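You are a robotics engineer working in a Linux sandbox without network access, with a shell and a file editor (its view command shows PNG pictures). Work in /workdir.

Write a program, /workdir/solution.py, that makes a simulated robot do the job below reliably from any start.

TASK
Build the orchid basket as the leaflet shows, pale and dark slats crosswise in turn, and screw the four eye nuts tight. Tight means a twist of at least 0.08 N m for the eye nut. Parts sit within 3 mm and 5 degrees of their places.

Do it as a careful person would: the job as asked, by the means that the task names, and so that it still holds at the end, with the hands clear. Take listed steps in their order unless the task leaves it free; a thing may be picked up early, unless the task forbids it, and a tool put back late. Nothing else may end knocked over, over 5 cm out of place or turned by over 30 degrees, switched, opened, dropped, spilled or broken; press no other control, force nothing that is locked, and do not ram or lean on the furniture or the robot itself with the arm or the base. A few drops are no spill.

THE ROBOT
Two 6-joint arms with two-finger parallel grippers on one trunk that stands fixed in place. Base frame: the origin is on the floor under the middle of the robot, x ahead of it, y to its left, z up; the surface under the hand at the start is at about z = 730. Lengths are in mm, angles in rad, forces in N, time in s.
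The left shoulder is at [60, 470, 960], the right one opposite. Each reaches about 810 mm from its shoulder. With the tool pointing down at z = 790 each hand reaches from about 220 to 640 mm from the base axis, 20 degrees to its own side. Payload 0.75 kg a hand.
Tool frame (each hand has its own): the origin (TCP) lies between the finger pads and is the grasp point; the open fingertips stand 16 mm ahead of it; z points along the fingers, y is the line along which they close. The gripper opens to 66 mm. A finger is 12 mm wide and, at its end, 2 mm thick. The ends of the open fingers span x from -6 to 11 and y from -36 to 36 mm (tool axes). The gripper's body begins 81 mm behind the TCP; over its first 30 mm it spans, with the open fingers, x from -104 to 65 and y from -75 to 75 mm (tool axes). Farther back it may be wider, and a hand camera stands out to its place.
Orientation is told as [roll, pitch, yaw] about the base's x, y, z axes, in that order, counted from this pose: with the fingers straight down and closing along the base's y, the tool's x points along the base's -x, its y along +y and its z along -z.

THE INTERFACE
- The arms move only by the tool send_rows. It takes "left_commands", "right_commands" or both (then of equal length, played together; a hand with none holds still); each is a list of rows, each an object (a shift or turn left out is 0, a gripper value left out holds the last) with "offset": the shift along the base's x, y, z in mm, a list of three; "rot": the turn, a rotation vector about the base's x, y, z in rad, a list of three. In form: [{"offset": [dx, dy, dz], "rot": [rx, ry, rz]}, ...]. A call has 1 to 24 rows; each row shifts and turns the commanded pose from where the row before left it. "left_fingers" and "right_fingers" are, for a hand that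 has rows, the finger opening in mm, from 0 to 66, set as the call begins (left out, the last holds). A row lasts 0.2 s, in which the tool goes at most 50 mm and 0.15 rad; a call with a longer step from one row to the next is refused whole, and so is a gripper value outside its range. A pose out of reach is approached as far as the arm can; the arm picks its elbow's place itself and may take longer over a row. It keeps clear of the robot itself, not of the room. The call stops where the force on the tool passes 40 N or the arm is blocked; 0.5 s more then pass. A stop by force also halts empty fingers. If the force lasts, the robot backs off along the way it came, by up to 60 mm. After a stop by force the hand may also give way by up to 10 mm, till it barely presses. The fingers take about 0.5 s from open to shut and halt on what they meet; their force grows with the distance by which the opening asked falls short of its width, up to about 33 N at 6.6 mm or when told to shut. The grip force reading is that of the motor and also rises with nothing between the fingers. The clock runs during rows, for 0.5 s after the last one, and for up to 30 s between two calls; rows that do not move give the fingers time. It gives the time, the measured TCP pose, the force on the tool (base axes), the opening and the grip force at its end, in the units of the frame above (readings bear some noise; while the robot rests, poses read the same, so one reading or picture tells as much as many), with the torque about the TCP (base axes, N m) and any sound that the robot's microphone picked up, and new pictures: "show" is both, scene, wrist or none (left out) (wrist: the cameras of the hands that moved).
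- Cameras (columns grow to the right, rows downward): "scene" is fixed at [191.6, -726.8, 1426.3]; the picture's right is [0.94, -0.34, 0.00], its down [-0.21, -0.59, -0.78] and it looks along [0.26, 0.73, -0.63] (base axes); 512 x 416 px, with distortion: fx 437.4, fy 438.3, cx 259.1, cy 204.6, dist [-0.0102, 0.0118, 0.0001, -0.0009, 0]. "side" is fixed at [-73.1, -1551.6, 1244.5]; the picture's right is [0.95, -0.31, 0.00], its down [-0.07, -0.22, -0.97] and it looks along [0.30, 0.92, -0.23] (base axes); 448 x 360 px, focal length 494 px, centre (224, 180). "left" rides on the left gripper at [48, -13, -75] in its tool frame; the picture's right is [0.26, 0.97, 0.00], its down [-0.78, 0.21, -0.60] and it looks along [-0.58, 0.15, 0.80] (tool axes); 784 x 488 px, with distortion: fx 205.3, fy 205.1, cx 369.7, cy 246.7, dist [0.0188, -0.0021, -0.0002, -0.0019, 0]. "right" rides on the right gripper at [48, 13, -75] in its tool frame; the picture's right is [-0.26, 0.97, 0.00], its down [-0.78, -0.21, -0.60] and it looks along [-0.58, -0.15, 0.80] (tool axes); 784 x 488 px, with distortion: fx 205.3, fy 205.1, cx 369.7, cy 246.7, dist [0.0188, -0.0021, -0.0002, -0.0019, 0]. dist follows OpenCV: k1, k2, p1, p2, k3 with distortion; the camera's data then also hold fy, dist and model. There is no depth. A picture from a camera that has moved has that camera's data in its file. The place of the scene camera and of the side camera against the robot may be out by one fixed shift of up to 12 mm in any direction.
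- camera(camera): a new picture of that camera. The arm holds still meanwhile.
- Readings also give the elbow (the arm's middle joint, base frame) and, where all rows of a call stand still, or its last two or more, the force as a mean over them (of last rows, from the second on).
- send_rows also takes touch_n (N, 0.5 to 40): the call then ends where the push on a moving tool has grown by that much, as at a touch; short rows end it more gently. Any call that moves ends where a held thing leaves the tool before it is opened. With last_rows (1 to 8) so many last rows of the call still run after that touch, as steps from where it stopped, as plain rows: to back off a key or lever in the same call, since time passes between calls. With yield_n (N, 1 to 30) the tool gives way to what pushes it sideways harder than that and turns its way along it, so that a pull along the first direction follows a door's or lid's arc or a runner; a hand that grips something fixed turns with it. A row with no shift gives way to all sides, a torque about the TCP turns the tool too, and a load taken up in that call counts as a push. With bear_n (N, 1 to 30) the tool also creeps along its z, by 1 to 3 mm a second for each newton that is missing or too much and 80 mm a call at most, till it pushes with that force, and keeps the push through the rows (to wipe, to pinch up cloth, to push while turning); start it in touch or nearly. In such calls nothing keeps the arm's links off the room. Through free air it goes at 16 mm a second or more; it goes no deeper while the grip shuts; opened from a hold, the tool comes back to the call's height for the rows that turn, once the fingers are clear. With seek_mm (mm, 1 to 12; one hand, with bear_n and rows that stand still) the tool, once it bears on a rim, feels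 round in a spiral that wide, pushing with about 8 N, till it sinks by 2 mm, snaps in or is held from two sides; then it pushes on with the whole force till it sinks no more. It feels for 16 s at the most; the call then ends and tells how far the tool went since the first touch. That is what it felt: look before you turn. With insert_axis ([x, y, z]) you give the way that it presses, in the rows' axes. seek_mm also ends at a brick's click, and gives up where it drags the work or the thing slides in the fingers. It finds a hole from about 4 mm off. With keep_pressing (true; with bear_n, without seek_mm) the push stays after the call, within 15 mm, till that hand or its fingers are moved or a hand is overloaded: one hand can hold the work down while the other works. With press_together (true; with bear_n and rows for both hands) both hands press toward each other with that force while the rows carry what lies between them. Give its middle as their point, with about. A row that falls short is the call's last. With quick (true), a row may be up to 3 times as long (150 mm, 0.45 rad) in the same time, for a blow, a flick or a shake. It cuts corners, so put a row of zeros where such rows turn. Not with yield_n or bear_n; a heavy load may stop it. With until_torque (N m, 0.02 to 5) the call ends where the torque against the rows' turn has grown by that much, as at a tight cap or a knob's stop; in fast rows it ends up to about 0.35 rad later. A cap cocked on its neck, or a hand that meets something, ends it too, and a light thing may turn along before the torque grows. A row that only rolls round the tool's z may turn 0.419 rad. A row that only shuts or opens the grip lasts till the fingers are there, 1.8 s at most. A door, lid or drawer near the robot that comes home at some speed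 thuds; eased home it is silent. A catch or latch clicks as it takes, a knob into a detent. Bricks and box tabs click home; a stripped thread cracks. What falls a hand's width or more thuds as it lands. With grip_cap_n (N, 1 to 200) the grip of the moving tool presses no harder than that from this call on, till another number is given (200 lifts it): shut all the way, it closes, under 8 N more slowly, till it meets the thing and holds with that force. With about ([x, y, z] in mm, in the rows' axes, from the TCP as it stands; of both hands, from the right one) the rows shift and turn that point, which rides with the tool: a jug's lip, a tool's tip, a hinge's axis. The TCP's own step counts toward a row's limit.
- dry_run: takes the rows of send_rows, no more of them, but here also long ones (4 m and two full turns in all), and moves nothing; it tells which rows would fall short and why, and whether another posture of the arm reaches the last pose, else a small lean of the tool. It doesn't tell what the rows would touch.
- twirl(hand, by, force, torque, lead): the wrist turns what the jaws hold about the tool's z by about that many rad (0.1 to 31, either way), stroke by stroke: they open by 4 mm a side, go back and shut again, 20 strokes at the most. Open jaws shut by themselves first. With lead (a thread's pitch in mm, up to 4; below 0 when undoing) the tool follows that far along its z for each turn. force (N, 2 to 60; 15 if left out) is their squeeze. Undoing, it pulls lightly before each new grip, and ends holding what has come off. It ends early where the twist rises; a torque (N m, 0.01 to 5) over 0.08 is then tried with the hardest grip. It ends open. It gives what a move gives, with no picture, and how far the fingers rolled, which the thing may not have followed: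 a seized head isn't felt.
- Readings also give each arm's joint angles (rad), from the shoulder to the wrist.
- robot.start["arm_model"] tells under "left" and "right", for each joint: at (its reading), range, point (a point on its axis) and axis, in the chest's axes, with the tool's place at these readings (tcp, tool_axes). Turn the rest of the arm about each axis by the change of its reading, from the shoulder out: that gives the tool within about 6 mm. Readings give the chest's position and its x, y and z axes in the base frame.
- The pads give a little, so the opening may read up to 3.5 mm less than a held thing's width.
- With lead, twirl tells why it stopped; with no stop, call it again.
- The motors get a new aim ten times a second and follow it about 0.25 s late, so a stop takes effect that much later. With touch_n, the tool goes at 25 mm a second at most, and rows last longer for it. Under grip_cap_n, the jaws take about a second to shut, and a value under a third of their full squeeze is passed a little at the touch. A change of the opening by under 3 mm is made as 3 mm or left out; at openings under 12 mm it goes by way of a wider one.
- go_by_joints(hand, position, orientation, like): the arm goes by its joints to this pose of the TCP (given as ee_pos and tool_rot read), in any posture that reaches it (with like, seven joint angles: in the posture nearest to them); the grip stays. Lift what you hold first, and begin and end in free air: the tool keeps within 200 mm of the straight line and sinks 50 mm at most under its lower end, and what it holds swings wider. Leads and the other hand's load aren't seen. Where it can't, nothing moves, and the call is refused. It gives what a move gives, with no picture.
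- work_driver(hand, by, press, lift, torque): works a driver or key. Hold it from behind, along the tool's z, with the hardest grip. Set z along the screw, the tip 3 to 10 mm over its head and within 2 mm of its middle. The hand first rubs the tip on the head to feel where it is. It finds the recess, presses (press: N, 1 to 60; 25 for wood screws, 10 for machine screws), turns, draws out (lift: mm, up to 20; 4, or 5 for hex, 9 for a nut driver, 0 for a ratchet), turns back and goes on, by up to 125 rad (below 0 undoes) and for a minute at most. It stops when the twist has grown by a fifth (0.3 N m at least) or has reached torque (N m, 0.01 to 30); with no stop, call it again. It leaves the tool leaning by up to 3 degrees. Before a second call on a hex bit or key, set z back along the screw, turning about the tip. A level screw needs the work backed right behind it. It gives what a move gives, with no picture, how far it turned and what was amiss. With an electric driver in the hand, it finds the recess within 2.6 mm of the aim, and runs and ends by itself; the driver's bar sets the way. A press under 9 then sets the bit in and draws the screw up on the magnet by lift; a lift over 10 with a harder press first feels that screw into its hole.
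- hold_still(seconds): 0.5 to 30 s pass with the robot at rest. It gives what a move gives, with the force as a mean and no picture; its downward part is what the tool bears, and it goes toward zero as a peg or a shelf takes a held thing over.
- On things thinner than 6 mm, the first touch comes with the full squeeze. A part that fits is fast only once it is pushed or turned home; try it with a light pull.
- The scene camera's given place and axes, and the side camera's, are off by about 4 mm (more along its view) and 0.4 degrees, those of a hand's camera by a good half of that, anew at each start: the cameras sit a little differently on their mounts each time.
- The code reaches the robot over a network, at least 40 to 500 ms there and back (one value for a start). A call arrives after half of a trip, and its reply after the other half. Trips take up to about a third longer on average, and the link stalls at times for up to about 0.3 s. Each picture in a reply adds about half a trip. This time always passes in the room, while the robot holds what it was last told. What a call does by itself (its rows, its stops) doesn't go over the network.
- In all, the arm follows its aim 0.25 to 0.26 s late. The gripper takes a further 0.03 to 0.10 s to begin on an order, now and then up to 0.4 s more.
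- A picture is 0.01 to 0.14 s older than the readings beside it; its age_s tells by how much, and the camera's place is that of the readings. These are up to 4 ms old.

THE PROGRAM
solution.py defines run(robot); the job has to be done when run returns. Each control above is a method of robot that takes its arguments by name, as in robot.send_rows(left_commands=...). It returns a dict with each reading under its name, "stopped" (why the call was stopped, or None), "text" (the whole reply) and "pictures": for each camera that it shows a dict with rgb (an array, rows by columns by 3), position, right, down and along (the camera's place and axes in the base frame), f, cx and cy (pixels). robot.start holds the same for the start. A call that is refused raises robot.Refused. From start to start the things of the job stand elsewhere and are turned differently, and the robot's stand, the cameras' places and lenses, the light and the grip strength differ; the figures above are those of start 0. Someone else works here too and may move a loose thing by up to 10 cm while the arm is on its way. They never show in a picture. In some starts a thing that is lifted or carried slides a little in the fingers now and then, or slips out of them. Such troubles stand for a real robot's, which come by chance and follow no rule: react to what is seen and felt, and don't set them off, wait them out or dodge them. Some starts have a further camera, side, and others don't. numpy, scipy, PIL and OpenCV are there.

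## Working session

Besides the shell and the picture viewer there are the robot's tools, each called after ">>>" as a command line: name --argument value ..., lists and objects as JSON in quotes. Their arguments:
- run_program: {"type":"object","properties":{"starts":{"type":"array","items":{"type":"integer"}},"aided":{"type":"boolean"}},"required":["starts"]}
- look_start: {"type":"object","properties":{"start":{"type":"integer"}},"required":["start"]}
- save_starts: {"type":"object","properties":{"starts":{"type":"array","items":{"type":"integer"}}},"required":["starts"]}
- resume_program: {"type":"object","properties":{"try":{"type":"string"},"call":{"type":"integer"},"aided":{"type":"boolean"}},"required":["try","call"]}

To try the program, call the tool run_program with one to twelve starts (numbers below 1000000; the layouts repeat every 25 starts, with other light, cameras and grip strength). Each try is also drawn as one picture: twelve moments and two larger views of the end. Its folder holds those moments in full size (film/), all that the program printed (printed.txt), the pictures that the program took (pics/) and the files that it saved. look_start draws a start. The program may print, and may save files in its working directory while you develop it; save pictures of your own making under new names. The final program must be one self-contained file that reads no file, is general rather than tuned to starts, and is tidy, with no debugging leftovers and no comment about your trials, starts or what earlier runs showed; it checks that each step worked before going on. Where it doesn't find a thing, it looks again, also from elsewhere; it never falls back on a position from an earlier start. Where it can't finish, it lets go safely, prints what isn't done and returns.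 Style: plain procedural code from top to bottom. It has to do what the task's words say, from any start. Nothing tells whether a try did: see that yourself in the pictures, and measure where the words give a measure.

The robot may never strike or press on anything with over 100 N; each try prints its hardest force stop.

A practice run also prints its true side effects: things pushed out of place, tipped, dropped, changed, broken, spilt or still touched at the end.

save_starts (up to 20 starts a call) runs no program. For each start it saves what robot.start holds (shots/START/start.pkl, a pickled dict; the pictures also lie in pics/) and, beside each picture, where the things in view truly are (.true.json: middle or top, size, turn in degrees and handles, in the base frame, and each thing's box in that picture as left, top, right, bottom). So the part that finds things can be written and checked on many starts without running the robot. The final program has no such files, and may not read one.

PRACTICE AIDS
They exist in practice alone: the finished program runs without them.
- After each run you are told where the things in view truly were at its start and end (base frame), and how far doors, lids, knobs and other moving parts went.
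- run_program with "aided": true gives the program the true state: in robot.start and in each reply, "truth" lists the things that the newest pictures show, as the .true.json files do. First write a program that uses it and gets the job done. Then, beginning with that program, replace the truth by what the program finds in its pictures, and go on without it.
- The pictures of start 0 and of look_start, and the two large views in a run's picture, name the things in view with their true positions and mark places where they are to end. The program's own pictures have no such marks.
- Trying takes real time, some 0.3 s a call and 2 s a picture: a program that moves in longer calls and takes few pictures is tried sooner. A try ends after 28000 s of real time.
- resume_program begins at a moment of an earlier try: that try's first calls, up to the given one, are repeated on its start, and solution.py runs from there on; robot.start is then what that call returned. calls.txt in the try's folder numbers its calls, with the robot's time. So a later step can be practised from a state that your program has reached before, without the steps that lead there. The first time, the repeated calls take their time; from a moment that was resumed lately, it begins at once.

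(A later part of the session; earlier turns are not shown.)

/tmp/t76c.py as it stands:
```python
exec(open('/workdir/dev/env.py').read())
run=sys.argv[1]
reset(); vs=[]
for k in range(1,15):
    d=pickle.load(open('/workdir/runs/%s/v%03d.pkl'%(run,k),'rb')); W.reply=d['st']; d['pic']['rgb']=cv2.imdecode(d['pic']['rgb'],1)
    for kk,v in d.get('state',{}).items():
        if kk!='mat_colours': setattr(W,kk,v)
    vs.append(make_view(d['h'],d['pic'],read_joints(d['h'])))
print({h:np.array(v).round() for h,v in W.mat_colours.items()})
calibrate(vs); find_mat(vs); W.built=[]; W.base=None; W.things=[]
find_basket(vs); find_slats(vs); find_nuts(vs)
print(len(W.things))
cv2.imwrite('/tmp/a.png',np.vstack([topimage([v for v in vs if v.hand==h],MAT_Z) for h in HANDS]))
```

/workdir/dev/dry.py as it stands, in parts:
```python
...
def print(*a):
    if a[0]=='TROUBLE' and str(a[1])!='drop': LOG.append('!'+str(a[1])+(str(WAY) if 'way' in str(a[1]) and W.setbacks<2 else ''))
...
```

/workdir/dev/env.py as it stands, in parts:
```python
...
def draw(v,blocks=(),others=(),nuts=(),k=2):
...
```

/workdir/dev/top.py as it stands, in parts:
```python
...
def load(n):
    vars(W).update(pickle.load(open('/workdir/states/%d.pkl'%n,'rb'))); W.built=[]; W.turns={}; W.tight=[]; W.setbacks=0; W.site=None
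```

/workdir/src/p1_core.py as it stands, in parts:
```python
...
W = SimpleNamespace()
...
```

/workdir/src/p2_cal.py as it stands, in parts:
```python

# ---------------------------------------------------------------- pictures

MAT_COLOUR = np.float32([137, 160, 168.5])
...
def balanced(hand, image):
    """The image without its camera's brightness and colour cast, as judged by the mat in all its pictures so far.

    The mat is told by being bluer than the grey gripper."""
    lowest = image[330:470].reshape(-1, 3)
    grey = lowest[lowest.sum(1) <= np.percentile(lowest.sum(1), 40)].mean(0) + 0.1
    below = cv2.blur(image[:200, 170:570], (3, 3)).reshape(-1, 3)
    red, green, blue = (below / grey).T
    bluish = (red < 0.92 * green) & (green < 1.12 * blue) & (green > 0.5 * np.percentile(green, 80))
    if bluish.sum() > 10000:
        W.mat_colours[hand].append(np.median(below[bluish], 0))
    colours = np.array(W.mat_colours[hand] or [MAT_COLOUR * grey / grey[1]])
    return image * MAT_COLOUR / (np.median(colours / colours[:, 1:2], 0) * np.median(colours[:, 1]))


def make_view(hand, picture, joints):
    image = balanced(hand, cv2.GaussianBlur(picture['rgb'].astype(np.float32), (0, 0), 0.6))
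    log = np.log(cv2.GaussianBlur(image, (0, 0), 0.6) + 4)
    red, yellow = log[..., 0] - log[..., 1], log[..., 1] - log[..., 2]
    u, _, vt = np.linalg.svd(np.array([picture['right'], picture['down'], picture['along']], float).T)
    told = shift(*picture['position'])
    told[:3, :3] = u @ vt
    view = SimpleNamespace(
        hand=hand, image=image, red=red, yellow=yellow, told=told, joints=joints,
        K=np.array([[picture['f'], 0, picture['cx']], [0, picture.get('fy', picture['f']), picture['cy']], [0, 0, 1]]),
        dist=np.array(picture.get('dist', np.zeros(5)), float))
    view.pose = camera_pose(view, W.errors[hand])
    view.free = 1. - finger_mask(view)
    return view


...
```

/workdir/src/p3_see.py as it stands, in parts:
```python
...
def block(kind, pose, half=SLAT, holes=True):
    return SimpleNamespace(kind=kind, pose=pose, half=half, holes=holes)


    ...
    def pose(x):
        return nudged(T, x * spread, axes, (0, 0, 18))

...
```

```bash
cd /workdir; python3 - <<'E'
import pickle,numpy as np
st=pickle.load(open('shots/76/start.pkl','rb'))
for h in ('left','right'):
    im=st['pictures'][h]['rgb'].astype(np.float32)
    low=im[330:470].reshape(-1,3); g=low[low.sum(1)<=np.percentile(low.sum(1),40)].mean(0)
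    print(h,np.log(g/g[1]))
p='src/p2_cal.py'; s=open(p).read()
old="    return image * MAT_COLOUR / (np.median(colours / colours[:, 1:2], 0) * np.median(colours[:, 1]))\n"
new="""    even = image * MAT_COLOUR / (np.median(colours / colours[:, 1:2], 0) * np.median(colours[:, 1]))
    clipped = np.clip((image[..., 0] - 244) / 6, 0, 1) * (even[..., 2] < 0.85 * even[..., 1])
    even[..., 0] += clipped * np.maximum(1.15 * even[..., 1] - even[..., 0], 0)
    return even
"""
assert old in s
s=s.replace(old,new).replace("    The mat is told by being bluer than the grey gripper.\"\"\"","    The mat is told by being bluer than the grey gripper. Red that is clipped on bright wood is made up from the green.\"\"\"")
open(p,'w').write(s)
E
python3 /tmp/t76c.py 031_start76 | tail -32;  python3 /tmp/t76c.py 031_start82 | tail -26; grep -A22 -m1 '^basket' runs/031_start82/log.txt
```

```text
left [-0.04346263  0.          0.05118993]
right [ 0.2730401   0.         -0.16599625]
       [112., 137., 147.]], dtype=float32), 'right': array([[170., 157., 142.],
       [196., 180., 168.],
       [178., 164., 149.],
       [203., 187., 169.],
       [173., 164., 152.],
       [197., 183., 167.]], dtype=float32)}
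cal 2212 1.3281711846575621
cal 625 0.3348150072019638
cal 471 0.3513218937459486
cal 2691 0.21617645567946614
basket [539.94  78.83 738.85] [ 0. -0.  1.] 0.9684959349593496
pale [569.93 224.18 745.82] -0.0 [-0. -0.  1.] [1.94]
pale [570.29 400.   745.78] -0.0 [-0.  0.  1.] [1.96]
pale [570.38 443.79 745.86] -0.0 [-0.  0.  1.] [1.87]
pale [570.4  487.3  745.89] -0.01 [-0.  0.  1.] [1.84]
pale [419.02 123.34 745.91] 1.43 [-0. -0.  1.] [1.91]
pale [ 570.11 -242.48  744.49] -0.0 [-0.01  0.04  1.  ] [1.47 1.48]
pale [ 569.93 -198.73  745.51] -0.0 [-0. -0.  1.] [1.4  1.39 0.66 1.13]
pale [ 569.98 -286.7   745.91] -0.0 [-0.  0.  1.] [1.28 1.26 0.8  1.02]
pale [ 569.92 -154.93  745.88] -0.0 [-0.  0.  1.] [1.54 1.36 1.32 1.15]
pale [ 570.02 -110.7   745.97] -0.0 [-0. -0.  1.] [1.71]
dark [570.18 312.06 745.75] -0.0 [-0. -0.  1.] [1.94]
dark [570.33 356.17 745.78] -0.0 [-0.  0.  1.] [1.93]
dark [ 569.6  -330.73  745.46] 0.0 [-0.  0.  1.] [1.8]
dark [560.88 194.19 745.74] 3.12 [0. 0. 1.] [1.85]
dark [348.76 -40.89 745.96] 1.64 [ 0. -0.  1.] [1.69]
dark [569.85 -66.78 745.9 ] -0.0 [ 0. -0.  1.] [1.66]
nut [ 345.14 -166.47  749.57] [ 0.95  0.21 -0.23] 0.86 0.52407604
nut [ 367.71 -213.13  749.45] [ 0.9  -0.38 -0.23] 0.88 0.49903938
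nut [351.08 242.05 749.34] [ 0.97 -0.02 -0.23] 0.9 0.48253286
nut [445.65 423.74 749.22] [-0.94  0.25 -0.23] 0.88 0.47354874
20
cal 2278 1.2451715115316706
cal 753 0.27451824027279376
cal 640 0.21326725057597973
cal 3244 0.18476304951910671
basket [486.89  84.19 739.04] [ 0. -0.  1.] 0.9691358024691358
pale [516.15 230.11 745.77] 0.01 [-0.  0.  1.] [1.85]
pale [515.06 405.96 745.82] 0.0 [-0.  0.  1.] [1.88]
pale [514.78 449.88 745.86] 0.01 [-0.  0.  1.] [1.83]
pale [353.94  83.52 746.09] 1.58 [-0. -0.  1.] [1.8]
pale [ 519.06 -236.67  745.76] 0.01 [-0. -0.  1.] [1.81]
pale [514.55 493.55 745.9 ] 0.0 [-0.  0.  1.] [1.76]
pale [ 519.2  -280.81  745.95] 0.01 [-0.  0.  1.] [1.86]
pale [ 518.66 -148.91  745.89] 0.01 [-0. -0.  1.] [1.89]
pale [ 316.14 -110.81  746.07] 1.58 [-0. -0.  1.] [1.69]
pale [ 559.87 -200.48  745.66] 0.01 [-0. -0.  1.] [1.82]
dark [515.35 317.78 746.1 ] 0.01 [-0. -0.  1.] [1.89]
dark [515.37 362.   745.78] 0.01 [-0.  0.  1.] [1.78]
dark [515.74 273.83 745.84] 0.01 [-0.  0.  1.] [1.84]
dark [ 358.67 -319.87  746.17] 0.03 [-0.  0.  1.] [1.85]
dark [309.84  83.35 746.  ] 1.58 [0. 0. 1.] [1.9]
dark [517.92 -60.92 745.9 ] 0.0 [-0. -0.  1.] [1.75]
nut [603.92  30.41 749.08] [-0.39 -0.89 -0.24] 0.77 0.5174015
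nut [464.96 -45.48 749.54] [ 0.02  0.97 -0.23] 0.81 0.48730335
nut [382.61 279.89 749.32] [ 0.54  0.81 -0.24] 0.91 0.45105186
nut [586.27 159.45 749.14] [ 0.72  0.66 -0.24] 0.74 0.44422954
20
basket [486.88  84.17 739.06] [ 0. -0.  1.] 0.970164609053498
seated [-0.03  0.45  9.3  -0.08  0.41 13.08] 0.02
pale [516.16 230.09 745.77] 0.01 [-0.  0.  1.] [1.84]
pale [515.09 405.94 745.83] 0.0 [-0.  0.  1.] [1.88]
pale [514.82 449.86 745.87] 0.0 [-0.  0.  1.] [1.83]
pale [353.96  83.49 746.13] 1.58 [-0. -0.  1.] [1.83]
pale [514.59 493.55 745.9 ] 0.0 [-0.  0.  1.] [1.76]
pale [ 316.26 -110.86  746.17] 1.58 [ 0. -0.  1.] [1.79]
pale [ 519.29 -280.67  746.03] 0.01 [-0.  0.  1.] [1.89]
pale [ 519.03 -236.74  745.79] 0.01 [-0. -0.  1.] [1.87]
pale [ 559.86 -200.49  745.71] 0.02 [-0.  0.  1.] [1.85]
pale [ 518.51 -148.89  745.96] 0.01 [-0. -0.  1.] [1.86]
dark [515.37 317.77 746.11] 0.01 [-0. -0.  1.] [1.89]
dark [515.4  361.98 745.78] 0.01 [-0.  0.  1.] [1.77]
dark [515.76 273.82 745.84] 0.01 [-0.  0.  1.] [1.84]
dark [ 358.65 -319.9   746.17] 0.03 [-0.  0.  1.] [1.85]
dark [309.83  83.33 746.01] 1.58 [0. 0. 1.] [1.9]
dark [517.91 -60.95 745.91] 0.0 [-0. -0.  1.] [1.76]
nut [603.91  30.39 749.07] [-0.39 -0.89 -0.24] 0.77 0.516738
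nut [464.96 -45.49 749.55] [ 0.02  0.97 -0.23] 0.81 0.4870564
nut [382.62 279.89 749.32] [ 0.54  0.81 -0.24] 0.91 0.45130873
nut [586.24 159.44 749.14] [ 0.72  0.65 -0.24] 0.74 0.4438992
site [362.77 279.91] 5
```

```bash
cd /workdir; cat >> /tmp/t76c.py <<'E'
bl=[block(t.kind,t.pose) for t in W.things if t.kind=='pale' and t.pose[1,3]<0]
ims=[draw(v,bl,[],k=2)[:520,200:1400] for v in vs[1:6]]
cv2.imwrite('/tmp/a.png',np.vstack([ims[1],ims[2],ims[4]]))
E
python3 /tmp/t76c.py 031_start76 >/dev/null
```

```text
(no output)
```

View /tmp/a.png

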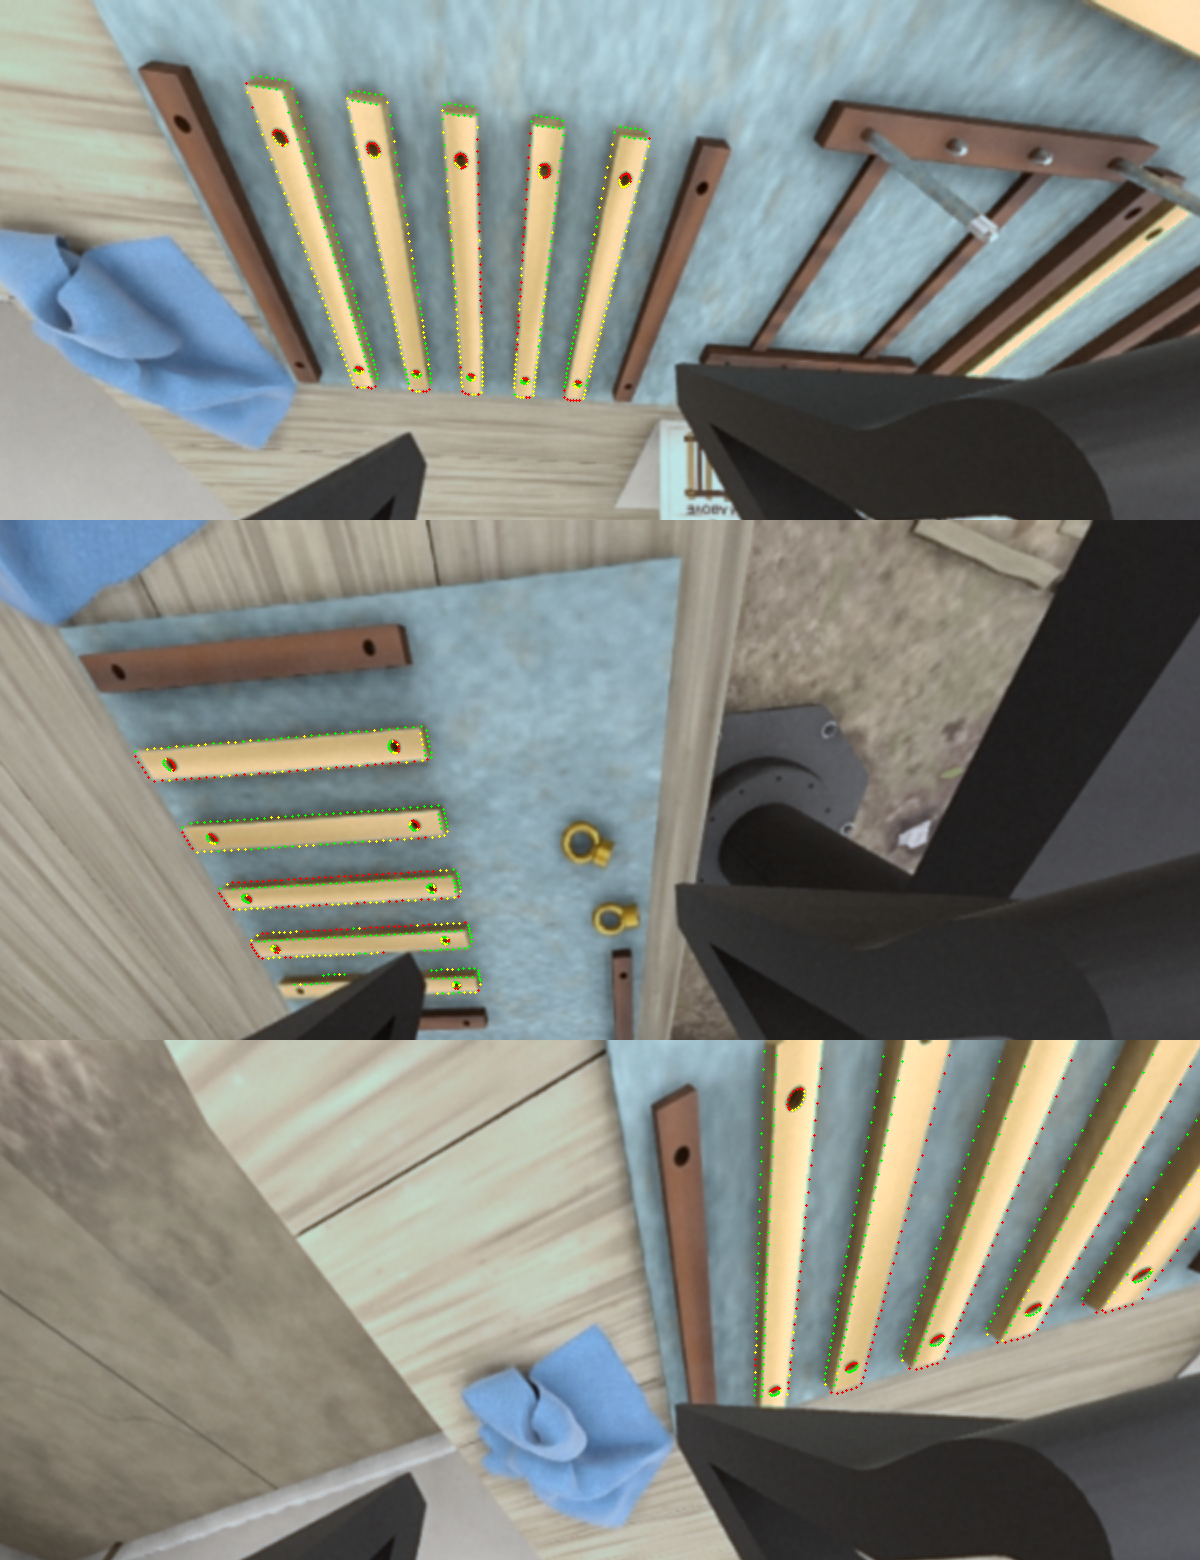

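```bash
cd /workdir; python3 - <<'E'
p='src/p2_cal.py'; s=open(p).read()
old="image = balanced(hand, cv2.GaussianBlur(picture['rgb'].astype(np.float32), (0, 0), 0.6))"
new="image = cv2.GaussianBlur(balanced(hand, picture['rgb'].astype(np.float32)), (0, 0), 0.6)"
assert old in s
s=s.replace(old,new)
open(p,'w').write(s)
E
python3 /tmp/t76c.py 031_start76 | tail -22;  python3 /tmp/t76c.py 031_start82 | tail -22
```

```text
basket [539.96  78.83 738.84] [ 0. -0.  1.] 0.9695121951219512
pale [569.94 224.19 745.83] -0.0 [-0. -0.  1.] [1.94]
pale [570.29 400.   745.79] -0.0 [-0.  0.  1.] [1.96]
pale [570.39 443.8  745.86] -0.0 [-0.  0.  1.] [1.87]
pale [ 569.76 -242.7   745.39] -0.0 [-0.  0.  1.] [1.9]
pale [570.4  487.31 745.89] -0.01 [-0.  0.  1.] [1.84]
pale [ 569.81 -198.77  745.37] -0.0 [-0.  0.  1.] [1.85]
pale [419.04 123.35 745.91] 1.43 [-0. -0.  1.] [1.91]
pale [ 569.41 -286.78  745.68] -0.0 [-0.  0.  1.] [1.89]
pale [ 569.78 -110.66  745.94] -0.0 [-0. -0.  1.] [1.86]
pale [ 569.76 -154.8   745.84] -0.0 [-0. -0.  1.] [1.89]
dark [570.19 312.07 745.76] -0.0 [-0. -0.  1.] [1.94]
dark [570.34 356.19 745.78] -0.0 [-0.  0.  1.] [1.93]
dark [ 569.63 -330.75  745.47] 0.0 [-0.  0.  1.] [1.81]
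dark [560.89 194.2  745.74] 3.12 [0. 0. 1.] [1.85]
dark [348.78 -40.9  745.96] 1.64 [ 0. -0.  1.] [1.7]
dark [569.87 -66.78 745.89] -0.0 [ 0. -0.  1.] [1.66]
nut [ 345.15 -166.5   749.56] [ 0.95  0.21 -0.23] 0.86 0.52301157
nut [ 367.73 -213.13  749.44] [ 0.9  -0.38 -0.23] 0.88 0.49877027
nut [351.1  242.04 749.34] [ 0.97 -0.02 -0.23] 0.9 0.4825562
nut [445.66 423.76 749.23] [-0.94  0.25 -0.23] 0.88 0.47337458
20
basket [486.87  84.21 739.05] [ 0. -0.  1.] 0.970164609053498
pale [516.12 230.13 745.77] 0.01 [-0.  0.  1.] [1.85]
pale [515.03 405.97 745.82] 0.0 [-0.  0.  1.] [1.88]
pale [514.76 449.89 745.86] 0.01 [-0.  0.  1.] [1.83]
pale [ 519.08 -236.68  745.76] 0.01 [-0. -0.  1.] [1.83]
pale [353.88  83.53 746.07] 1.58 [-0. -0.  1.] [1.79]
pale [ 519.28 -280.71  745.92] 0.01 [-0.  0.  1.] [1.98]
pale [514.52 493.56 745.9 ] 0.0 [-0.  0.  1.] [1.76]
pale [ 518.54 -148.84  745.9 ] 0.0 [-0. -0.  1.] [1.97]
pale [ 316.22 -110.88  746.07] 1.58 [-0. -0.  1.] [1.76]
pale [ 559.86 -200.49  745.67] 0.02 [-0. -0.  1.] [1.92]
dark [515.33 317.8  746.11] 0.01 [-0. -0.  1.] [1.89]
dark [515.35 362.02 745.77] 0.01 [-0.  0.  1.] [1.78]
dark [515.72 273.85 745.84] 0.01 [-0.  0.  1.] [1.84]
dark [ 358.67 -319.87  746.17] 0.03 [-0.  0.  1.] [1.85]
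dark [309.81  83.36 746.  ] 1.58 [0. 0. 1.] [1.9]
dark [517.9  -60.9  745.91] 0.0 [-0. -0.  1.] [1.75]
nut [603.91  30.42 749.07] [-0.39 -0.89 -0.24] 0.77 0.51657224
nut [464.89 -45.49 749.55] [ 0.02  0.97 -0.23] 0.81 0.48476714
nut [382.59 279.9  749.31] [ 0.54  0.81 -0.24] 0.91 0.45074835
nut [586.23 159.47 749.15] [ 0.72  0.66 -0.24] 0.74 0.4438094
20
```

```bash
cd /workdir; cat src/p1_core.py src/p1b_move.py src/p0_debug.py dev/build.py
```

```text
"""Builds the orchid basket and screws its four eye nuts tight.

Both hand cameras survey the mat, and its texture serves to calibrate the arms.
The base is set where the left hand reaches all of it; the right hand passes the
far parts over. Lengths are in mm, angles in rad, poses are 4 x 4 matrices.
"""
from itertools import islice, product
from types import SimpleNamespace

import cv2
import numpy as np
from scipy.optimize import least_squares
from scipy.spatial import cKDTree
from scipy.spatial.transform import Rotation

HANDS = ('left', 'right')
SHOULDER = {'left': np.array([60., 470, 960]), 'right': np.array([60., -470, 960])}
JOINT_SIGN = {'left': np.array([-1, 1, 1, -1, 1, -1]), 'right': np.ones(6)}
UPPER_ARM, FOREARM, HAND, ELBOW_BEND = 305.94, 300., 200., 0.1974
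DOWN = np.diag([-1., 1, -1, 1])
MAT_Z = 739.

W = SimpleNamespace()


class Trouble(Exception):
    """A step did not work."""


# ---------------------------------------------------------------- geometry

def rot(x=0., y=0., z=0.):
    T = np.eye(4)
    T[:3, :3] = cv2.Rodrigues(np.array([x, y, z], float))[0]
    return T


def shift(x=0., y=0., z=0.):
    T = np.eye(4)
    T[:3, 3] = x, y, z
    return T


def lying(x, y, z, yaw):
    return shift(x, y, z) @ rot(z=yaw)


def inv(T):
    out = np.eye(4)
    out[:3, :3] = T[:3, :3].T
    out[:3, 3] = -T[:3, :3].T @ T[:3, 3]
    return out


def apply(T, points):
    return np.asarray(points, float) @ T[:3, :3].T + T[:3, 3]


def turn_of(T):
    return Rotation.from_matrix(T[:3, :3]).as_rotvec()


def yaw_of(T):
    return np.arctan2(T[1, 0], T[0, 0])


def wrap(angle, period=2 * np.pi):
    return (angle + period / 2) % period - period / 2


def norm(v):
    return np.linalg.norm(v, axis=-1)


def is_near(T, other, distance, angle):
    return norm(T[:3, 3] - other[:3, 3]) < distance and norm(turn_of(inv(T) @ other)) < angle


# ---------------------------------------------------------------- arm model

def forward(hand, q):
    return (shift(*SHOULDER[hand]) @ rot(z=q[0]) @ rot(y=q[1] + ELBOW_BEND) @ shift(z=UPPER_ARM)
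            @ rot(y=q[2] - ELBOW_BEND) @ shift(z=FOREARM) @ rot(z=q[3]) @ rot(y=q[4]) @ rot(z=q[5])
            @ shift(z=HAND))


def inverse(hand, T):
    wrist = T[:3, 3] - HAND * T[:3, 2] - SHOULDER[hand]
    d = min(norm(wrist), UPPER_ARM + FOREARM - 0.1)
    heading = np.arctan2(wrist[1], wrist[0])
    lift = (np.arctan2(np.hypot(wrist[0], wrist[1]), wrist[2]) - ELBOW_BEND
            - np.arccos((UPPER_ARM ** 2 + d * d - FOREARM ** 2) / (2 * UPPER_ARM * d)))
    elbow = ELBOW_BEND + np.arccos((d * d - UPPER_ARM ** 2 - FOREARM ** 2) / (2 * UPPER_ARM * FOREARM))
    rest = rot(y=-lift - elbow) @ rot(z=-heading) @ T
    roll = wrap(np.arctan2(rest[1, 2], rest[0, 2]), np.pi)
    rest = rot(z=-roll) @ rest
    return np.array([heading, lift, elbow, roll, np.arctan2(rest[0, 2], rest[2, 2]),
                     np.arctan2(rest[1, 0], rest[1, 1])])


def read_pose(hand):
    T = shift(*W.reply[hand + '_ee_pos'])
    T[:3, :3] = Rotation.from_euler('xyz', W.reply[hand + '_tool_rot']).as_matrix() @ DOWN[:3, :3]
    return T


def read_joints(hand):
    return np.delete(W.reply[hand + '_joint angles'], 2) * JOINT_SIGN[hand]


def correction(hand, q, errors):
    """Takes a pose as read to the true one; errors are six joint offsets and a shift."""
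    return shift(*errors[6:9]) @ forward(hand, q + errors[:6]) @ inv(forward(hand, q))


def tool(hand):
    return correction(hand, read_joints(hand), W.errors[hand]) @ read_pose(hand)


def joints_for(hand, T):
    """The joint readings at which the tool truly stands at T."""
    errors = W.errors[hand]
    return inverse(hand, shift(*-errors[6:9]) @ T) - errors[:6]


# ---------------------------------------------------------------- moving

STRETCH = 587.
FRICTION = np.array([0.003, 0.021, 0.006, 0.003, 0.005, 0.003])
RUN_UP = np.array([0.01, -0.057, -0.02, -0.012, 0.026, 0.02])


def hand_pose(x, y, z, yaw=0., lean=0.):
    """Fingers down, the camera's side facing away from yaw; a lean swings the fingertips toward yaw."""
    return lying(x, y, z, yaw) @ rot(y=-lean) @ DOWN


def reachable(hand, T, spare=0.):
    wrist = T[:3, 3] - HAND * T[:3, 2] - SHOULDER[hand]
    if norm(wrist) > STRETCH - 2 * spare or norm(wrist[:2]) < 170 + 2 * spare:
        return False
    q, spare = joints_for(hand, T), 0.01 * spare
    return q[1] < 1.2 - spare and abs(q[3]) < 1.35 - spare and 0.3 + spare < q[4] < 2.1 - spare and abs(q[5]) < 2.97 - spare


def send(hand, path, fingers=None, **options):
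    """Plays commanded poses, one a row; tells whether all were played."""
    if fingers is not None:
        options[hand + '_fingers'] = float(fingers)
    show = options.pop('show', None)
    for first in range(0, len(path), 24):
        rows = []
        for T in path[first:first + 24]:
            last, W.command[hand] = W.command[hand], T
            rows.append({'offset': (T[:3, 3] - last[:3, 3]).tolist(), 'rot': turn_of(T @ inv(last)).tolist()})
        if show and first + 24 >= len(path):
            options['show'] = show
        W.reply = W.robot.send_rows(**{hand + '_commands': rows}, **options)
        W.calls += 1  #D
        if W.reply['stopped']:
            print('STOP', W.calls, W.reply['stopped'])  #D
            W.command[hand] = read_pose(hand)
            return False
        if W.reply.get('sound') or W.reply.get('sounds'): print('SOUND', W.reply.get('sound'), W.reply.get('sounds'))  #D
    return True


def between(hand, start, end, speed):
    """Poses along the straight line, eased at both ends, with the wrist rolling within its range."""
    rolls = [inverse(hand, T)[5] for T in (start, end)]
    a, b = (T @ rot(z=-roll) for T, roll in zip((start, end), rolls))
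    swing, way = turn_of(b @ inv(a)), end[:3, 3] - start[:3, 3]
    count = int(max(norm(way) / speed, (norm(swing) + abs(rolls[1] - rolls[0])) / 0.12) * 1.2) + 1
    pace = np.minimum(np.minimum(np.arange(count) + 0.6, np.arange(count)[::-1] + 0.6) / min(2.5, 0.15 * count + 0.5), 1)
    path = []
    for share in np.cumsum(pace) / pace.sum():
        T = rot(*swing * share) @ a @ rot(z=rolls[0] + (rolls[1] - rolls[0]) * share)
        T[:3, 3] = start[:3, 3] + way * share
        path.append(T)
    return path


def sag(q):
    """How far gravity pulls the joints off their command."""
    forearm = np.sin(q[1] + q[2])
    return np.array([0, 0.024 * np.sin(q[1] + ELBOW_BEND) + 0.011 * forearm, 0.008 * forearm, 0, 0, 0])


def go(hand, *poses, speed=40, rest=1, **options):
    """Moves the tool through these true poses, with the joints' friction allowed for."""
    path, now = [], read_joints(hand)
    for T in poses:
        q = joints_for(hand, T)
        W.lag[hand] = np.clip(W.lag[hand] + q - now, -FRICTION, FRICTION)
        path += between(hand, path[-1] if path else W.command[hand], forward(hand, q - sag(q) + W.lag[hand]), speed)
        now = q
    if not send(hand, path + path[-1:] * rest, **options):
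        raise Trouble('a move was stopped')
    print('  go', hand, T[:3, 3], q, tool(hand)[:3, 3] - T[:3, 3])  #D
    if norm(tool(hand)[:3, 3] - T[:3, 3]) > 35:
        raise Trouble('a move fell short')


def hop(hand, q):
    """A short move by the joints to these commanded angles, which repeats far better than rows do."""
    T = forward(hand, q)
    angles = Rotation.from_matrix(T[:3, :3] @ DOWN[:3, :3]).as_euler('xyz')
    try:
        W.reply = W.robot.go_by_joints(hand=hand, position=T[:3, 3].tolist(), orientation=angles.tolist(),
                                       like=np.insert(q * JOINT_SIGN[hand], 2, 0).tolist())
    except W.robot.Refused:
        print('hop refused')  #D
        return send(hand, between(hand, W.command[hand], T, 10) + [T])
    W.calls += 1  #D
    if W.reply['stopped']: print('STOP hop', W.calls, W.reply['stopped'])  #D
    W.command[hand] = read_pose(hand) if W.reply['stopped'] else T
    return not W.reply['stopped']


def stay(hand):
    """Makes the commanded pose known again after a stop."""
    hop(hand, read_joints(hand) - sag(read_joints(hand)))
    W.lag[hand] = np.zeros(6)


def step_to(hand, T, detour=0):
    """A short move on from where the tool has settled."""
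    q = joints_for(hand, T)
    if abs(q[5]) > 3.02:
        raise Trouble('the wrist is at its limit')
    W.lag[hand] = -FRICTION * np.sign(RUN_UP)
    if not hop(hand, q - sag(q) + W.lag[hand] + W.trim[hand] + detour):
        raise Trouble('a move was stopped')


def settle(hand, T, tolerance, points=((0, 0, 0),)):
    """Brings these points of the tool over their places at T, always by the same run-up from above."""
    for attempt in range(7):
        step_to(hand, T, RUN_UP)
        step_to(hand, T)
        gap = apply(tool(hand), points) - apply(T, points)
        error = inverse(hand, read_pose(hand)) - joints_for(hand, T)
        print('  settle', gap.ravel(), error * 1000)  #D
        if np.abs(gap).max() > (9 if attempt else 16):
            raise Trouble('the hand is held off its place')
        if norm(gap[:, :2]).max() < tolerance * (1 + 0.2 * attempt) and np.abs(gap[:, 2]).max() < 1 + tolerance:
            break
        W.trim[hand] = np.clip(W.trim[hand] - error * (0.6 if attempt else 0.9), -0.03, 0.03)


def set_fingers(hand, width):
    for _ in range(2):
        if send(hand, [W.command[hand]] * 2, fingers=width):
            return
        stay(hand)
    raise Trouble('the fingers are held up')


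def look(hand, *poses, **options):
    """Goes through the poses, comes to rest and takes a picture."""
    if poses:
        go(hand, *poses, rest=4, show='wrist', **options)
    if not poses or hand not in (W.reply.get('pictures') or {}):
        W.reply = {**W.reply, **W.robot.camera(camera=hand)}
        W.calls += 1  #D
    if W.held and W.held.hand == hand:
        W.held.thing.pose = tool(hand) @ W.held.grip
    keep(hand)  #D
    return make_view(hand, W.reply['pictures'][hand], read_joints(hand))
import pickle as _pk, time as _time, builtins as _bi
_log = []


def print(*a, **k):
    if not hasattr(W, 'robot'):
        return None if getattr(W, 'quiet', 0) else _bi.print(*a, **k)
    if not _log:
        _log.append(open('log.txt', 'w'))
    _bi.print(*a, file=_log[0], flush=True)
    if isinstance(a[0], str) and a[0].startswith(('Not done', 'Done')):
        _bi.print(*a)


def keep(hand, tag=''):
    W.shots += 1
    picture = dict(W.reply['pictures'][hand])
    picture['rgb'] = cv2.imencode('.png', np.ascontiguousarray(picture['rgb']))[1]
    _pk.dump(dict(h=hand, pic=picture, st={k: v for k, v in W.reply.items() if k not in ('pictures', 'text')},
                  errors=W.errors, call=W.calls, state={k: v for k, v in vars(W).items() if k not in ('robot', 'reply', 'errors', 'quiet', 'cloud')}), open('v%03d.pkl' % W.shots, 'wb'))
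    print('[v%03d call %d t=%.0f cpu=%.0f]' % (W.shots, W.calls, W.reply['time_s'], _time.process_time()))


def F(h):
    return np.array(W.reply[h + '_force']), np.array(W.reply[h + '_torque']), W.reply[h + '_grip_width'], W.reply[h + '_finger_force']


def rel(A, B):
    D = inv(B) @ A
    return np.r_[D[:3, 3], turn_of(D) * 1000]
import glob,sys,re
extra=[a for a in sys.argv[1:] if a!='final']
fs=sorted(glob.glob('/workdir/src/p[1-9]*.py'))
s=''.join(open(f).read() for f in fs)
if 'final' in sys.argv:
    s=''.join(l for l in s.splitlines(True) if not l.rstrip().endswith('#D'))
else:
    s+='\n\n'+open('/workdir/src/p0_debug.py').read()+'\nnp.set_printoptions(precision=2, suppress=True, linewidth=200)\n'
for f in extra: s+='\n\n'+open(f).read()
compile(s,'solution.py','exec')
open('/workdir/solution.py','w').write(s)
print(len(s.splitlines()),'lines')
```

```bash
cd /workdir; cat src/p4_plan.py
```

```text
# ---------------------------------------------------------------- keeping clear

BODY = np.array([[-29., -79, -129, 29, 79, -77], [-108, -26, -154, -16, 26, -81], [16, -32, -104, 71, 32, -64],
                 [-45, -45, -250, 45, 45, -125]])
FINGER = np.array([[-3., 0, 10, 9, 4.6, 16], [-4, 0, 4, 11, 6.2, 10], [-8, 0, -20, 20, 12.7, 4], [-12, 0, -81, 22, 29, -20]])
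EXTENT = {'pale': np.r_[-SLAT, SLAT], 'dark': np.r_[-SLAT, SLAT], 'base': np.array([-90., -80, 0, 90, 80, 14]),
          'nut': np.array([-13.4, -8.1, 0, 13.4, 8.1, 34.4])}
ROBOT_EDGE = np.array([[165, y, z, 12] for y in range(-600, 601, 20) for z in (770, 805, 842)]
                      + [[120, side * y, z, 45] for side in (-1, 1) for y in (420, 470, 520) for z in (890, 940)], float)
SLAT_BEADS = np.array([[x, 0, 1, 8] for x in np.linspace(-84, 84, 29)])
MARKS = {'pale': SLAT_BEADS[::2, :3], 'dark': SLAT_BEADS[::2, :3], 'nut': [[0, 0, 3], [-8, 0, 21], [8, 0, 21], [0, 0, 29]]}
ROD_BEADS = np.array([[x, y, z, 2.5] for x, y, _ in RODS for z in np.arange(ROD_TOP - 2.5, 14, -8)])


def placed(T, beads):
    return np.c_[apply(T, beads[:, :3]), beads[:, 3]]


def beads_of(thing):
    if thing.kind == 'base':
        return basket_beads(thing.pose, W.built)
    return placed(thing.pose, nut_beads()[::3] if thing.kind == 'nut' else SLAT_BEADS)


def basket_beads(pose, built):
    nuts = [placed(shift(*RODS[n][:2], ROD_TOP), np.array([[0., 0, z, 14] for z in (5, 21)])) for n in W.turns]
    return placed(pose, np.concatenate([ROD_BEADS] + nuts + [placed(b.pose, SLAT_BEADS) for b in BASE[:2] + built]))


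def obstacles(*but):
    """Everything that a hand must miss, as balls (x, y, z, radius)."""
    parts = [t for t in W.things if not any(t is other for other in but)]
    if not any(other.kind == 'base' for other in but):
        parts.append(base_thing())
    return np.concatenate([beads_of(t) for t in parts] + [ROBOT_EDGE])


def corners(T, boxes):
    picks = np.array([[i, j, k] for i in (0, 3) for j in (1, 4) for k in (2, 5)])
    return apply(T, boxes[:, picks].reshape(-1, 3))


def overhang(thing):
    """How far a thing lies under the edge of the robot's stand."""
    return max(0, 186 - corners(thing.pose, EXTENT[thing.kind][None])[:, 0].min())


def gap_to(T, boxes, beads):
    points = apply(inv(T), beads[:, :3])[:, None]
    outside = np.maximum(np.maximum(boxes[:, :3] - points, points - boxes[:, 3:]), 0)
    return (np.sqrt((outside ** 2).sum(2).min(1)) - beads[:, 3]).min(initial=99)


def is_covered(thing):
    """Tells whether another part rests on this one."""
    return any(gap_to(shift(z=12) @ thing.pose, EXTENT[thing.kind][None], beads_of(t)) < -3
               for t in W.things + [base_thing()] if is_propped(t) and t.pose[2, 3] > thing.pose[2, 3] - 6 * (t.kind == 'base'))


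def is_clear(hand, T, width, beads, spare=0.):
    """Tells whether the hand can stand at T: in reach, off the mat, off these balls and within the workplace."""
    if not reachable(hand, T, spare):
        return False
    x, y, z = apply(inv(W.mat), corners(T, BODY)).T
    if z.min() < 2 or (x - 0.35 * z).max() > MAT[0] + 40 or np.maximum(y, -y - z).max() > MAT[1] + 125:
        return False
    finger = FINGER + np.array([0, 1, 0, 0, 1, 0]) * width / 2
    boxes = np.concatenate([BODY, finger, finger[:, [0, 4, 2, 3, 1, 5]] * [1, -1, 1, 1, -1, 1]])
    return gap_to(T, boxes, beads[norm(beads[:, :3] - T[:3, 3] + 80 * T[:3, 2]) < 210]) > 1.5 + spare / 2


def can_work(hand, T, width, beads, spare=0.):
    """Tells whether the hand can come straight down to T."""
    return all(is_clear(hand, shift(z=z) @ T, width, beads, spare) for z in (0, 18, 45))


def raised(hand, T, z, upright=False):
    """The pose lifted to this height and drawn toward the shoulder as far as need be."""
    T = shift(z=max(0, z - T[2, 3])) @ T
    if upright:
        T[:3, :3] = Rotation.align_vectors([[0, 0, -1]], [T[:3, 2]])[0].as_matrix() @ T[:3, :3]
    inward = (SHOULDER[hand] - T[:3, 3]) * [1, 1, 0]
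    steps = [shift(*inward / norm(inward) * step) @ T for step in range(0, 200, 10)]
    return next((step for step in steps if reachable(hand, step)), T)


def way_to(hand, start, end, width, beads, load=None):
    """Poses that lead from start to end over all obstacles, as low as can be; load is a kind and its pose in the tool."""
    def passable(T, margin):
        gaps = np.array([T[:3, 3] - start[:3, 3], T[:3, 3] - end[:3, 3]])
        if any(is_near(T, other, 6, 0.15) for other in (start, end)):
            return True
        wider = beads + [0, 0, 0, min(margin, 0.4 * norm(gaps[:, :2]).min())]
        if not is_clear(hand, T, width, wider, -2):
            return False
        return not load or (corners(T @ load[1], EXTENT[load[0]][None])[:, 2].min() > MAT_Z + 8
                            and gap_to(T @ load[1], EXTENT[load[0]][None], wider) > min(4, snug - 2))

    snug = load and min(gap_to(shift(z=z) @ T @ load[1], EXTENT[load[0]][None], beads) for T in (start, end) for z in (0, 30, 60))
    heights = [max(start[2, 3], end[2, 3])] + [z for z in (850, 905, 935, 965) if z > max(start[2, 3], end[2, 3])]
    for margin, detour, z, upright in product((12, 6, 1), (False, True), heights, (False, True)):
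        poses = [raised(hand, T, z, flag) for T, flag in ((start, False), (start, upright), (end, upright), (end, False))]
        if detour:
            poses[2:2] = [raised(hand, shift(x=max(0, 370 - T[0, 3])) @ T, z) for T in poses[1:3]]
        poses = [T for T, before in zip(poses + [end], [start] + poses) if not np.allclose(T, before)]
        if all(passable(T, margin) for a, b in zip([start] + poses, poses) for T in between(hand, a, b, 14)):
            return poses or [end]
    return None


# ---------------------------------------------------------------- choosing grasps and places

SLAT_GRIP = shift(-27, 0, 11) @ DOWN
COLLAR_GRIP = shift(z=18) @ DOWN
TURN_UP = ((-0.68, 0.93), (0.78, -0.8))
TIP_OVER = 0.92


def pinch(thing, point, yaw, lean, roll, size, width, lowest):
    """A grasp with the pads on this point of the thing and the lowest fingertip at this height.

    Its tool is where the hand comes to, its hold where the hand is once the pads have squared the thing."""
    T = rot(z=yaw) @ rot(x=roll) @ rot(y=-lean) @ DOWN
    pose = resting(thing)
    pad, point = np.array([3 + 3 * np.sin(lean), 0, 16]), apply(pose, point)
    tips = apply(T, [[x, y, 16] - pad for x in (-3, 9) for y in (-width / 2, width / 2)])
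    pad[2] -= (point[2] + tips[:, 2].min() - lowest) / -T[2, 2]
    T[:3, 3] = point - T[:3, :3] @ pad
    square = shift(*point) @ rot(z=yaw) @ rot(x=-roll) @ rot(z=-yaw) @ shift(*-point) @ T
    return SimpleNamespace(tool=inv(pose) @ T, hold=inv(pose) @ square, size=size, width=width, lean=lean)


def grip_at(G, size, width):
    return SimpleNamespace(tool=G, hold=G, size=size, width=width, lean=0.)


def needs_turning(thing):
    """Tells whether a nut is yet to be stood up, or a slat to be tipped off its side."""
    return not standing(thing.pose) if thing.kind == 'nut' else on_side(thing.pose)


def working_grasps(thing):
    """The grasps with which a thing can be fitted, or be turned the right way up."""
    flips = (0, np.pi)
    if thing.kind == 'nut' and needs_turning(thing):
        yaw = np.arctan2(thing.pose[1, 2], thing.pose[0, 2])
        return [pinch(thing, [0, 0, RING_CENTRE], yaw + turn + np.pi * (lean > 0), lean, 0, 26.8, 40, MAT_Z - 0.5)
                for turn in (0, -0.1, 0.1) for lean, _ in TURN_UP]
    if thing.kind == 'nut':
        return [grip_at(rot(z=flip + np.pi / 10) @ COLLAR_GRIP, 2 * COLLAR_RADIUS, 32) for flip in flips]
    if needs_turning(thing):
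        return [pinch(thing, [-24 * np.cos(flip), 0, 0], yaw_of(thing.pose) + flip, 0, 0, 14, 26, MAT_Z + 9) for flip in flips]
    return [grip_at(rot(z=flip) @ shift(x=along) @ SLAT_GRIP, 16, width) for width in (30, 24) for along in (0, -8, 6) for flip in flips]


def carrying_grasps(thing):
    """All grasps by which a thing can be moved, the plainest first."""
    T, leans, flips = resting(thing), (0, -0.3, 0.3, -0.55, 0.55, -0.68, 0.78), (0, np.pi)
    if thing.kind == 'base':
        ways = [(abs(lean) + abs(turn), (rod + [0, 0, ROD_TOP - 16], yaw_of(T) + np.arctan2(rod[0], -rod[1]) + turn + flip, lean, 0, 5, 24,
                                        MAT_Z + ROD_TOP - 30)) for rod in RODS for turn in (0, -0.8, 0.8, 1.57) for lean in leans[:3] for flip in flips]
    elif thing.kind != 'nut':
        size = 2 * SLAT[2 if on_side(T) else 1]
        ways = [(abs(lean) + 2 * abs(roll) + abs(x) / 150 - width / 60, ([x, 0, 0], yaw_of(T) + flip, lean, roll, size, width, MAT_Z + 2 - 6 * abs(roll)))
                for x in (0, -27, 27, -55, 55) for lean in leans for roll in (0, -0.15, 0.15, -0.3, 0.3, -0.48, 0.48) for flip in flips for width in (30, 23)]
    elif standing(T):
        ways = [(abs(lean) + turn, ([0, 0, RING_CENTRE], yaw_of(T) + turn + flip, lean, 0, size, size + 16, MAT_Z + 16))
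                for turn, size in ((0, 5.8), (np.pi / 2, 26.8)) for lean in leans for flip in flips]
    else:
        yaw = np.arctan2(T[1, 2], T[0, 2])
        ways = [(abs(lean) + abs(turn) / 3 - room / 40, ([0, 0, along], yaw + turn + flip, lean, 0, size, size + room, MAT_Z - 0.5))
                for turn, along, size in [(np.pi / 2, 16.5, 34.4)] + [(turn, 21, 26.8) for turn in (0, -0.3, 0.3, -0.6, 0.6)]
                for lean in leans for flip in flips for room in (14, 8)]
    return [pinch(thing, *way) for _, way in sorted(ways, key=lambda way: way[0])]


def usable(hand, pose, grasps, beads, spare=0.):
    """Those of the grasps that the hand can come to, and that have not come to nothing twice."""
    return (grasp for grasp in grasps if can_work(hand, pose @ grasp.tool, grasp.width, beads, spare)
            and sum(h == hand and is_near(T, pose @ grasp.tool, 12, 0.4) for h, T in W.vain) < 2)


def room_from(site, kind, spots):
    """By how much a thing, given by spots along it, keeps off the room that the basket needs at this site."""
    spots = apply(inv(site), spots)[..., :2]
    return np.minimum(np.abs(spots).max(-1).min(-1) - SLAT[0] - (24 if kind == 'nut' else 14), np.abs(spots.mean(-2)).max(-1) - 145)


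def free_places(thing, beads, yaws):
    """Poses on the mat, with room around them and off the building site, the nearest first."""
    x, y, yaw = (a.ravel() for a in np.meshgrid(np.arange(10 - MAT[0], MAT[0], 12), np.arange(10 - MAT[1], MAT[1], 12), yaws))
    own = np.r_[apply(inv(W.mat), thing.pose[:3, 3])[:2], yaws[0]] + np.outer(np.arange(-80, 81, 4), [np.cos(yaws[0]), np.sin(yaws[0]), 0])
    x, y, yaw = np.c_[np.array([x, y, yaw]), own.T]
    tilt = rot(z=-yaws[0]) @ inv(W.mat) @ resting(thing)
    tilt[:2, 3] = 0
    marks = apply(tilt, MARKS[thing.kind])
    c, s = np.cos(yaw)[:, None], np.sin(yaw)[:, None]
    spots = np.stack([x[:, None] + c * marks[:, 0] - s * marks[:, 1], y[:, None] + s * marks[:, 0] + c * marks[:, 1]], -1)
    borne = spots if thing.kind == 'nut' else spots[:, 5:-5]
    good = (np.abs(borne) < MAT - (22 if thing.kind == 'nut' else 5)).all((1, 2))
    inland = (MAT - np.abs(spots)).min((1, 2))
    spots = apply(W.mat, np.dstack([spots, np.zeros(spots.shape[:2])]))
    good &= (room_from(W.site, thing.kind, spots) > 8) & (room_from(W.base, thing.kind, spots) > 8)
    room = np.zeros(len(good))
    room[good] = cKDTree(beads[:, :2]).query(spots[good][..., :2])[0].min(1)
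    merit = 15 * np.minimum(room, 34) + 3 * np.minimum(np.minimum(room_from(W.site, thing.kind, spots) + 24, inland), 80)
    order = np.argsort(norm(spots.mean(1) - thing.pose[:3, 3]) + 20 * np.abs(wrap(yaw - yaws[0])) - merit)
    return [W.mat @ lying(x[n], y[n], 0, yaw[n]) @ tilt for n in order if room[n] > 23]


def heading(thing):
    way = thing.pose[:, 2] if thing.kind == 'nut' and not standing(thing.pose) else thing.pose[:, 0]
    return np.arctan2(way[1], way[0]) - yaw_of(W.mat)


def plan_move(thing, goals=('work', 'hand', 'any')):
    """A hand, a grasp and a new place: at best one from which the left hand can use the thing."""
    beads = obstacles(thing)
    rest = [t for t in W.things if thing.kind == 'nut' and t.kind != 'nut']
    later = np.concatenate([obstacles(thing, *rest, base_thing()), basket_beads(W.site, SEATS)])
    grasps = carrying_grasps(thing)
    holds = [(hand, grasp) for hand in HANDS if not is_covered(thing) for grasp in islice(usable(hand, thing.pose, grasps, beads), 10)]
    places = free_places(thing, beads, np.r_[heading(thing), np.arange(8) * np.pi / 4]) if holds else []
    for goal in goals:
        takers, next_grasps = {'work': (HANDS[:1], working_grasps(thing)[:2]), 'hand': (HANDS, grasps[:2]), 'any': (HANDS, grasps[:40])}[goal]
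        for place in places:
            fitting = [(hand, grasp) for hand, grasp in holds if reachable(hand, place @ grasp.hold, 2)]
            if fitting and any(next(usable(hand, place, next_grasps, later, 5), None) for hand in takers):
                for hand, grasp in fitting:
                    if can_work(hand, place @ grasp.hold, grasp.width, beads, 2):
                        print('plan', goal, thing.kind, thing.pose[:2, 3], place[:2, 3])  #D
                        return hand, grasp, place
    return None


def plan_standing(nut, grasp):
    """Where the left hand, leaning the other way, can set a nut that it holds so on its collar."""
    held, lean = inv(grasp.tool), dict(TURN_UP)[grasp.lean]
    beads, upright = obstacles(nut), SimpleNamespace(kind='nut', pose=shift(*nut.pose[:2, 3], MAT_Z))
    balls = placed(hand_pose(0, 0, 0, 0, lean) @ held, nut_beads())
    foot, drop = (hand_pose(0, 0, 0, 0, lean) @ held)[:2, 3], (balls[:, 2] - balls[:, 3]).min()
    for place in free_places(upright, beads, np.arange(12) * np.pi / 6):
        T = place @ hand_pose(*-foot, -drop, 0, lean)
        stood = place @ rot(z=np.pi / 2)
        if (reachable('left', T, 12) and can_work('left', T, 44, beads, 3)
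                and next(usable('left', stood, working_grasps(upright), beads, 6), None)):
            return T, stood
    return None


def plan_tipping(slat, grasp):
    """Where the left hand, rolled over, can set a slat that it holds so on one edge, for it to fall on its face."""
    beads = obstacles(slat)
    for place, side in product(free_places(slat, beads, np.r_[heading(slat), np.arange(8) * np.pi / 4]), (1, -1)):
        flat = SimpleNamespace(kind=slat.kind, pose=lying(*place[:2, 3], MAT_Z + SLAT[2], yaw_of(place)))
        T = shift(z=SLAT[1] * (np.cos(TIP_OVER) - 1) + SLAT[2] * np.sin(TIP_OVER) - 1) @ place @ rot(x=side * TIP_OVER) @ grasp.hold
        if (reachable('left', T, 12) and can_work('left', T, grasp.width, beads, 4) and is_clear('left', T @ shift(z=-25), grasp.width, beads, 4)
                and next(usable('left', flat.pose, working_grasps(flat)[:2], beads, 6), None)):
            return T, flat.pose
    return None


def in_the_way(site):
    """The loose things that must go before the basket can stand at this site."""
    return [t for t in W.things if room_from(site, t.kind, apply(t.pose, MARKS[t.kind])) < 0]


def is_workable(site, spare=0.):
    rods = apply(site, RODS)
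    distances = norm(rods[:, :2] - SHOULDER['left'][:2])
    return (distances.max() < 560 - 3 * spare and distances.min() > 200 + 3 * spare and rods[:, 0].min() > 205 + spare
            and site[1, 3] > 130 + 5 * spare
            and (np.abs(apply(inv(W.mat), rods)[:, :2]) < MAT + 3 - spare).all())


def plan_any(things):
    """One of these things, and a plan to move it."""
    for goals in (['work'], ['hand', 'any']):
        for thing in things:
            plan = plan_move(thing, goals)
            if plan:
                return thing, plan
    return None


def plan_base_move():
    """The base as a thing, and a plan to carry it by one of its rods to the site."""
    base = base_thing()
    beads = obstacles(base)
    places = sorted((W.site @ rot(z=n * np.pi / 2) for n in range(4)), key=lambda T: norm(turn_of(inv(W.base) @ T)))
    return next(((base, ('left', grasp, place)) for grasp in usable('left', base.pose, carrying_grasps(base), beads, 2)
                 for place in places if can_work('left', place @ grasp.tool, grasp.width, beads, 4)), None)


def can_clear_site():
    """Tries the clearing of the site out in thought."""
    real, W.things = W.things, [SimpleNamespace(kind=t.kind, pose=t.pose) for t in W.things]
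    for _ in in_the_way(W.site):
        move = plan_any(in_the_way(W.site))
        if not move:
            break
        move[0].pose = move[1][2]
    cleared = not in_the_way(W.site) and plan_base_move()
    W.things = real
    return cleared


def choose_site():
    """Sets W.site to a place within the left hand's reach for which few things must be moved."""
    def cost(site):
        return (len(in_the_way(site)) + abs(norm(site[:2, 3] - SHOULDER['left'][:2]) - 380) / 150
                + site[0, 3] / 30 + max(0, 270 - site[1, 3]) / 50)

    sites = [W.mat @ shift(x, y) for x in np.arange(82 - MAT[0], MAT[0], 10) for y in np.arange(0, MAT[1], 11)]
    sites = sorted((site for site in sites if is_workable(site, 6)), key=cost)
    while sites:
        W.site = sites[0]
        print('site', W.site[:2, 3], len(in_the_way(W.site)))  #D
        if can_clear_site():
            return
        sites = [site for site in sites if norm(site[:2, 3] - W.site[:2, 3]) > 20]
    raise Trouble('the mat has no room for the basket')
```

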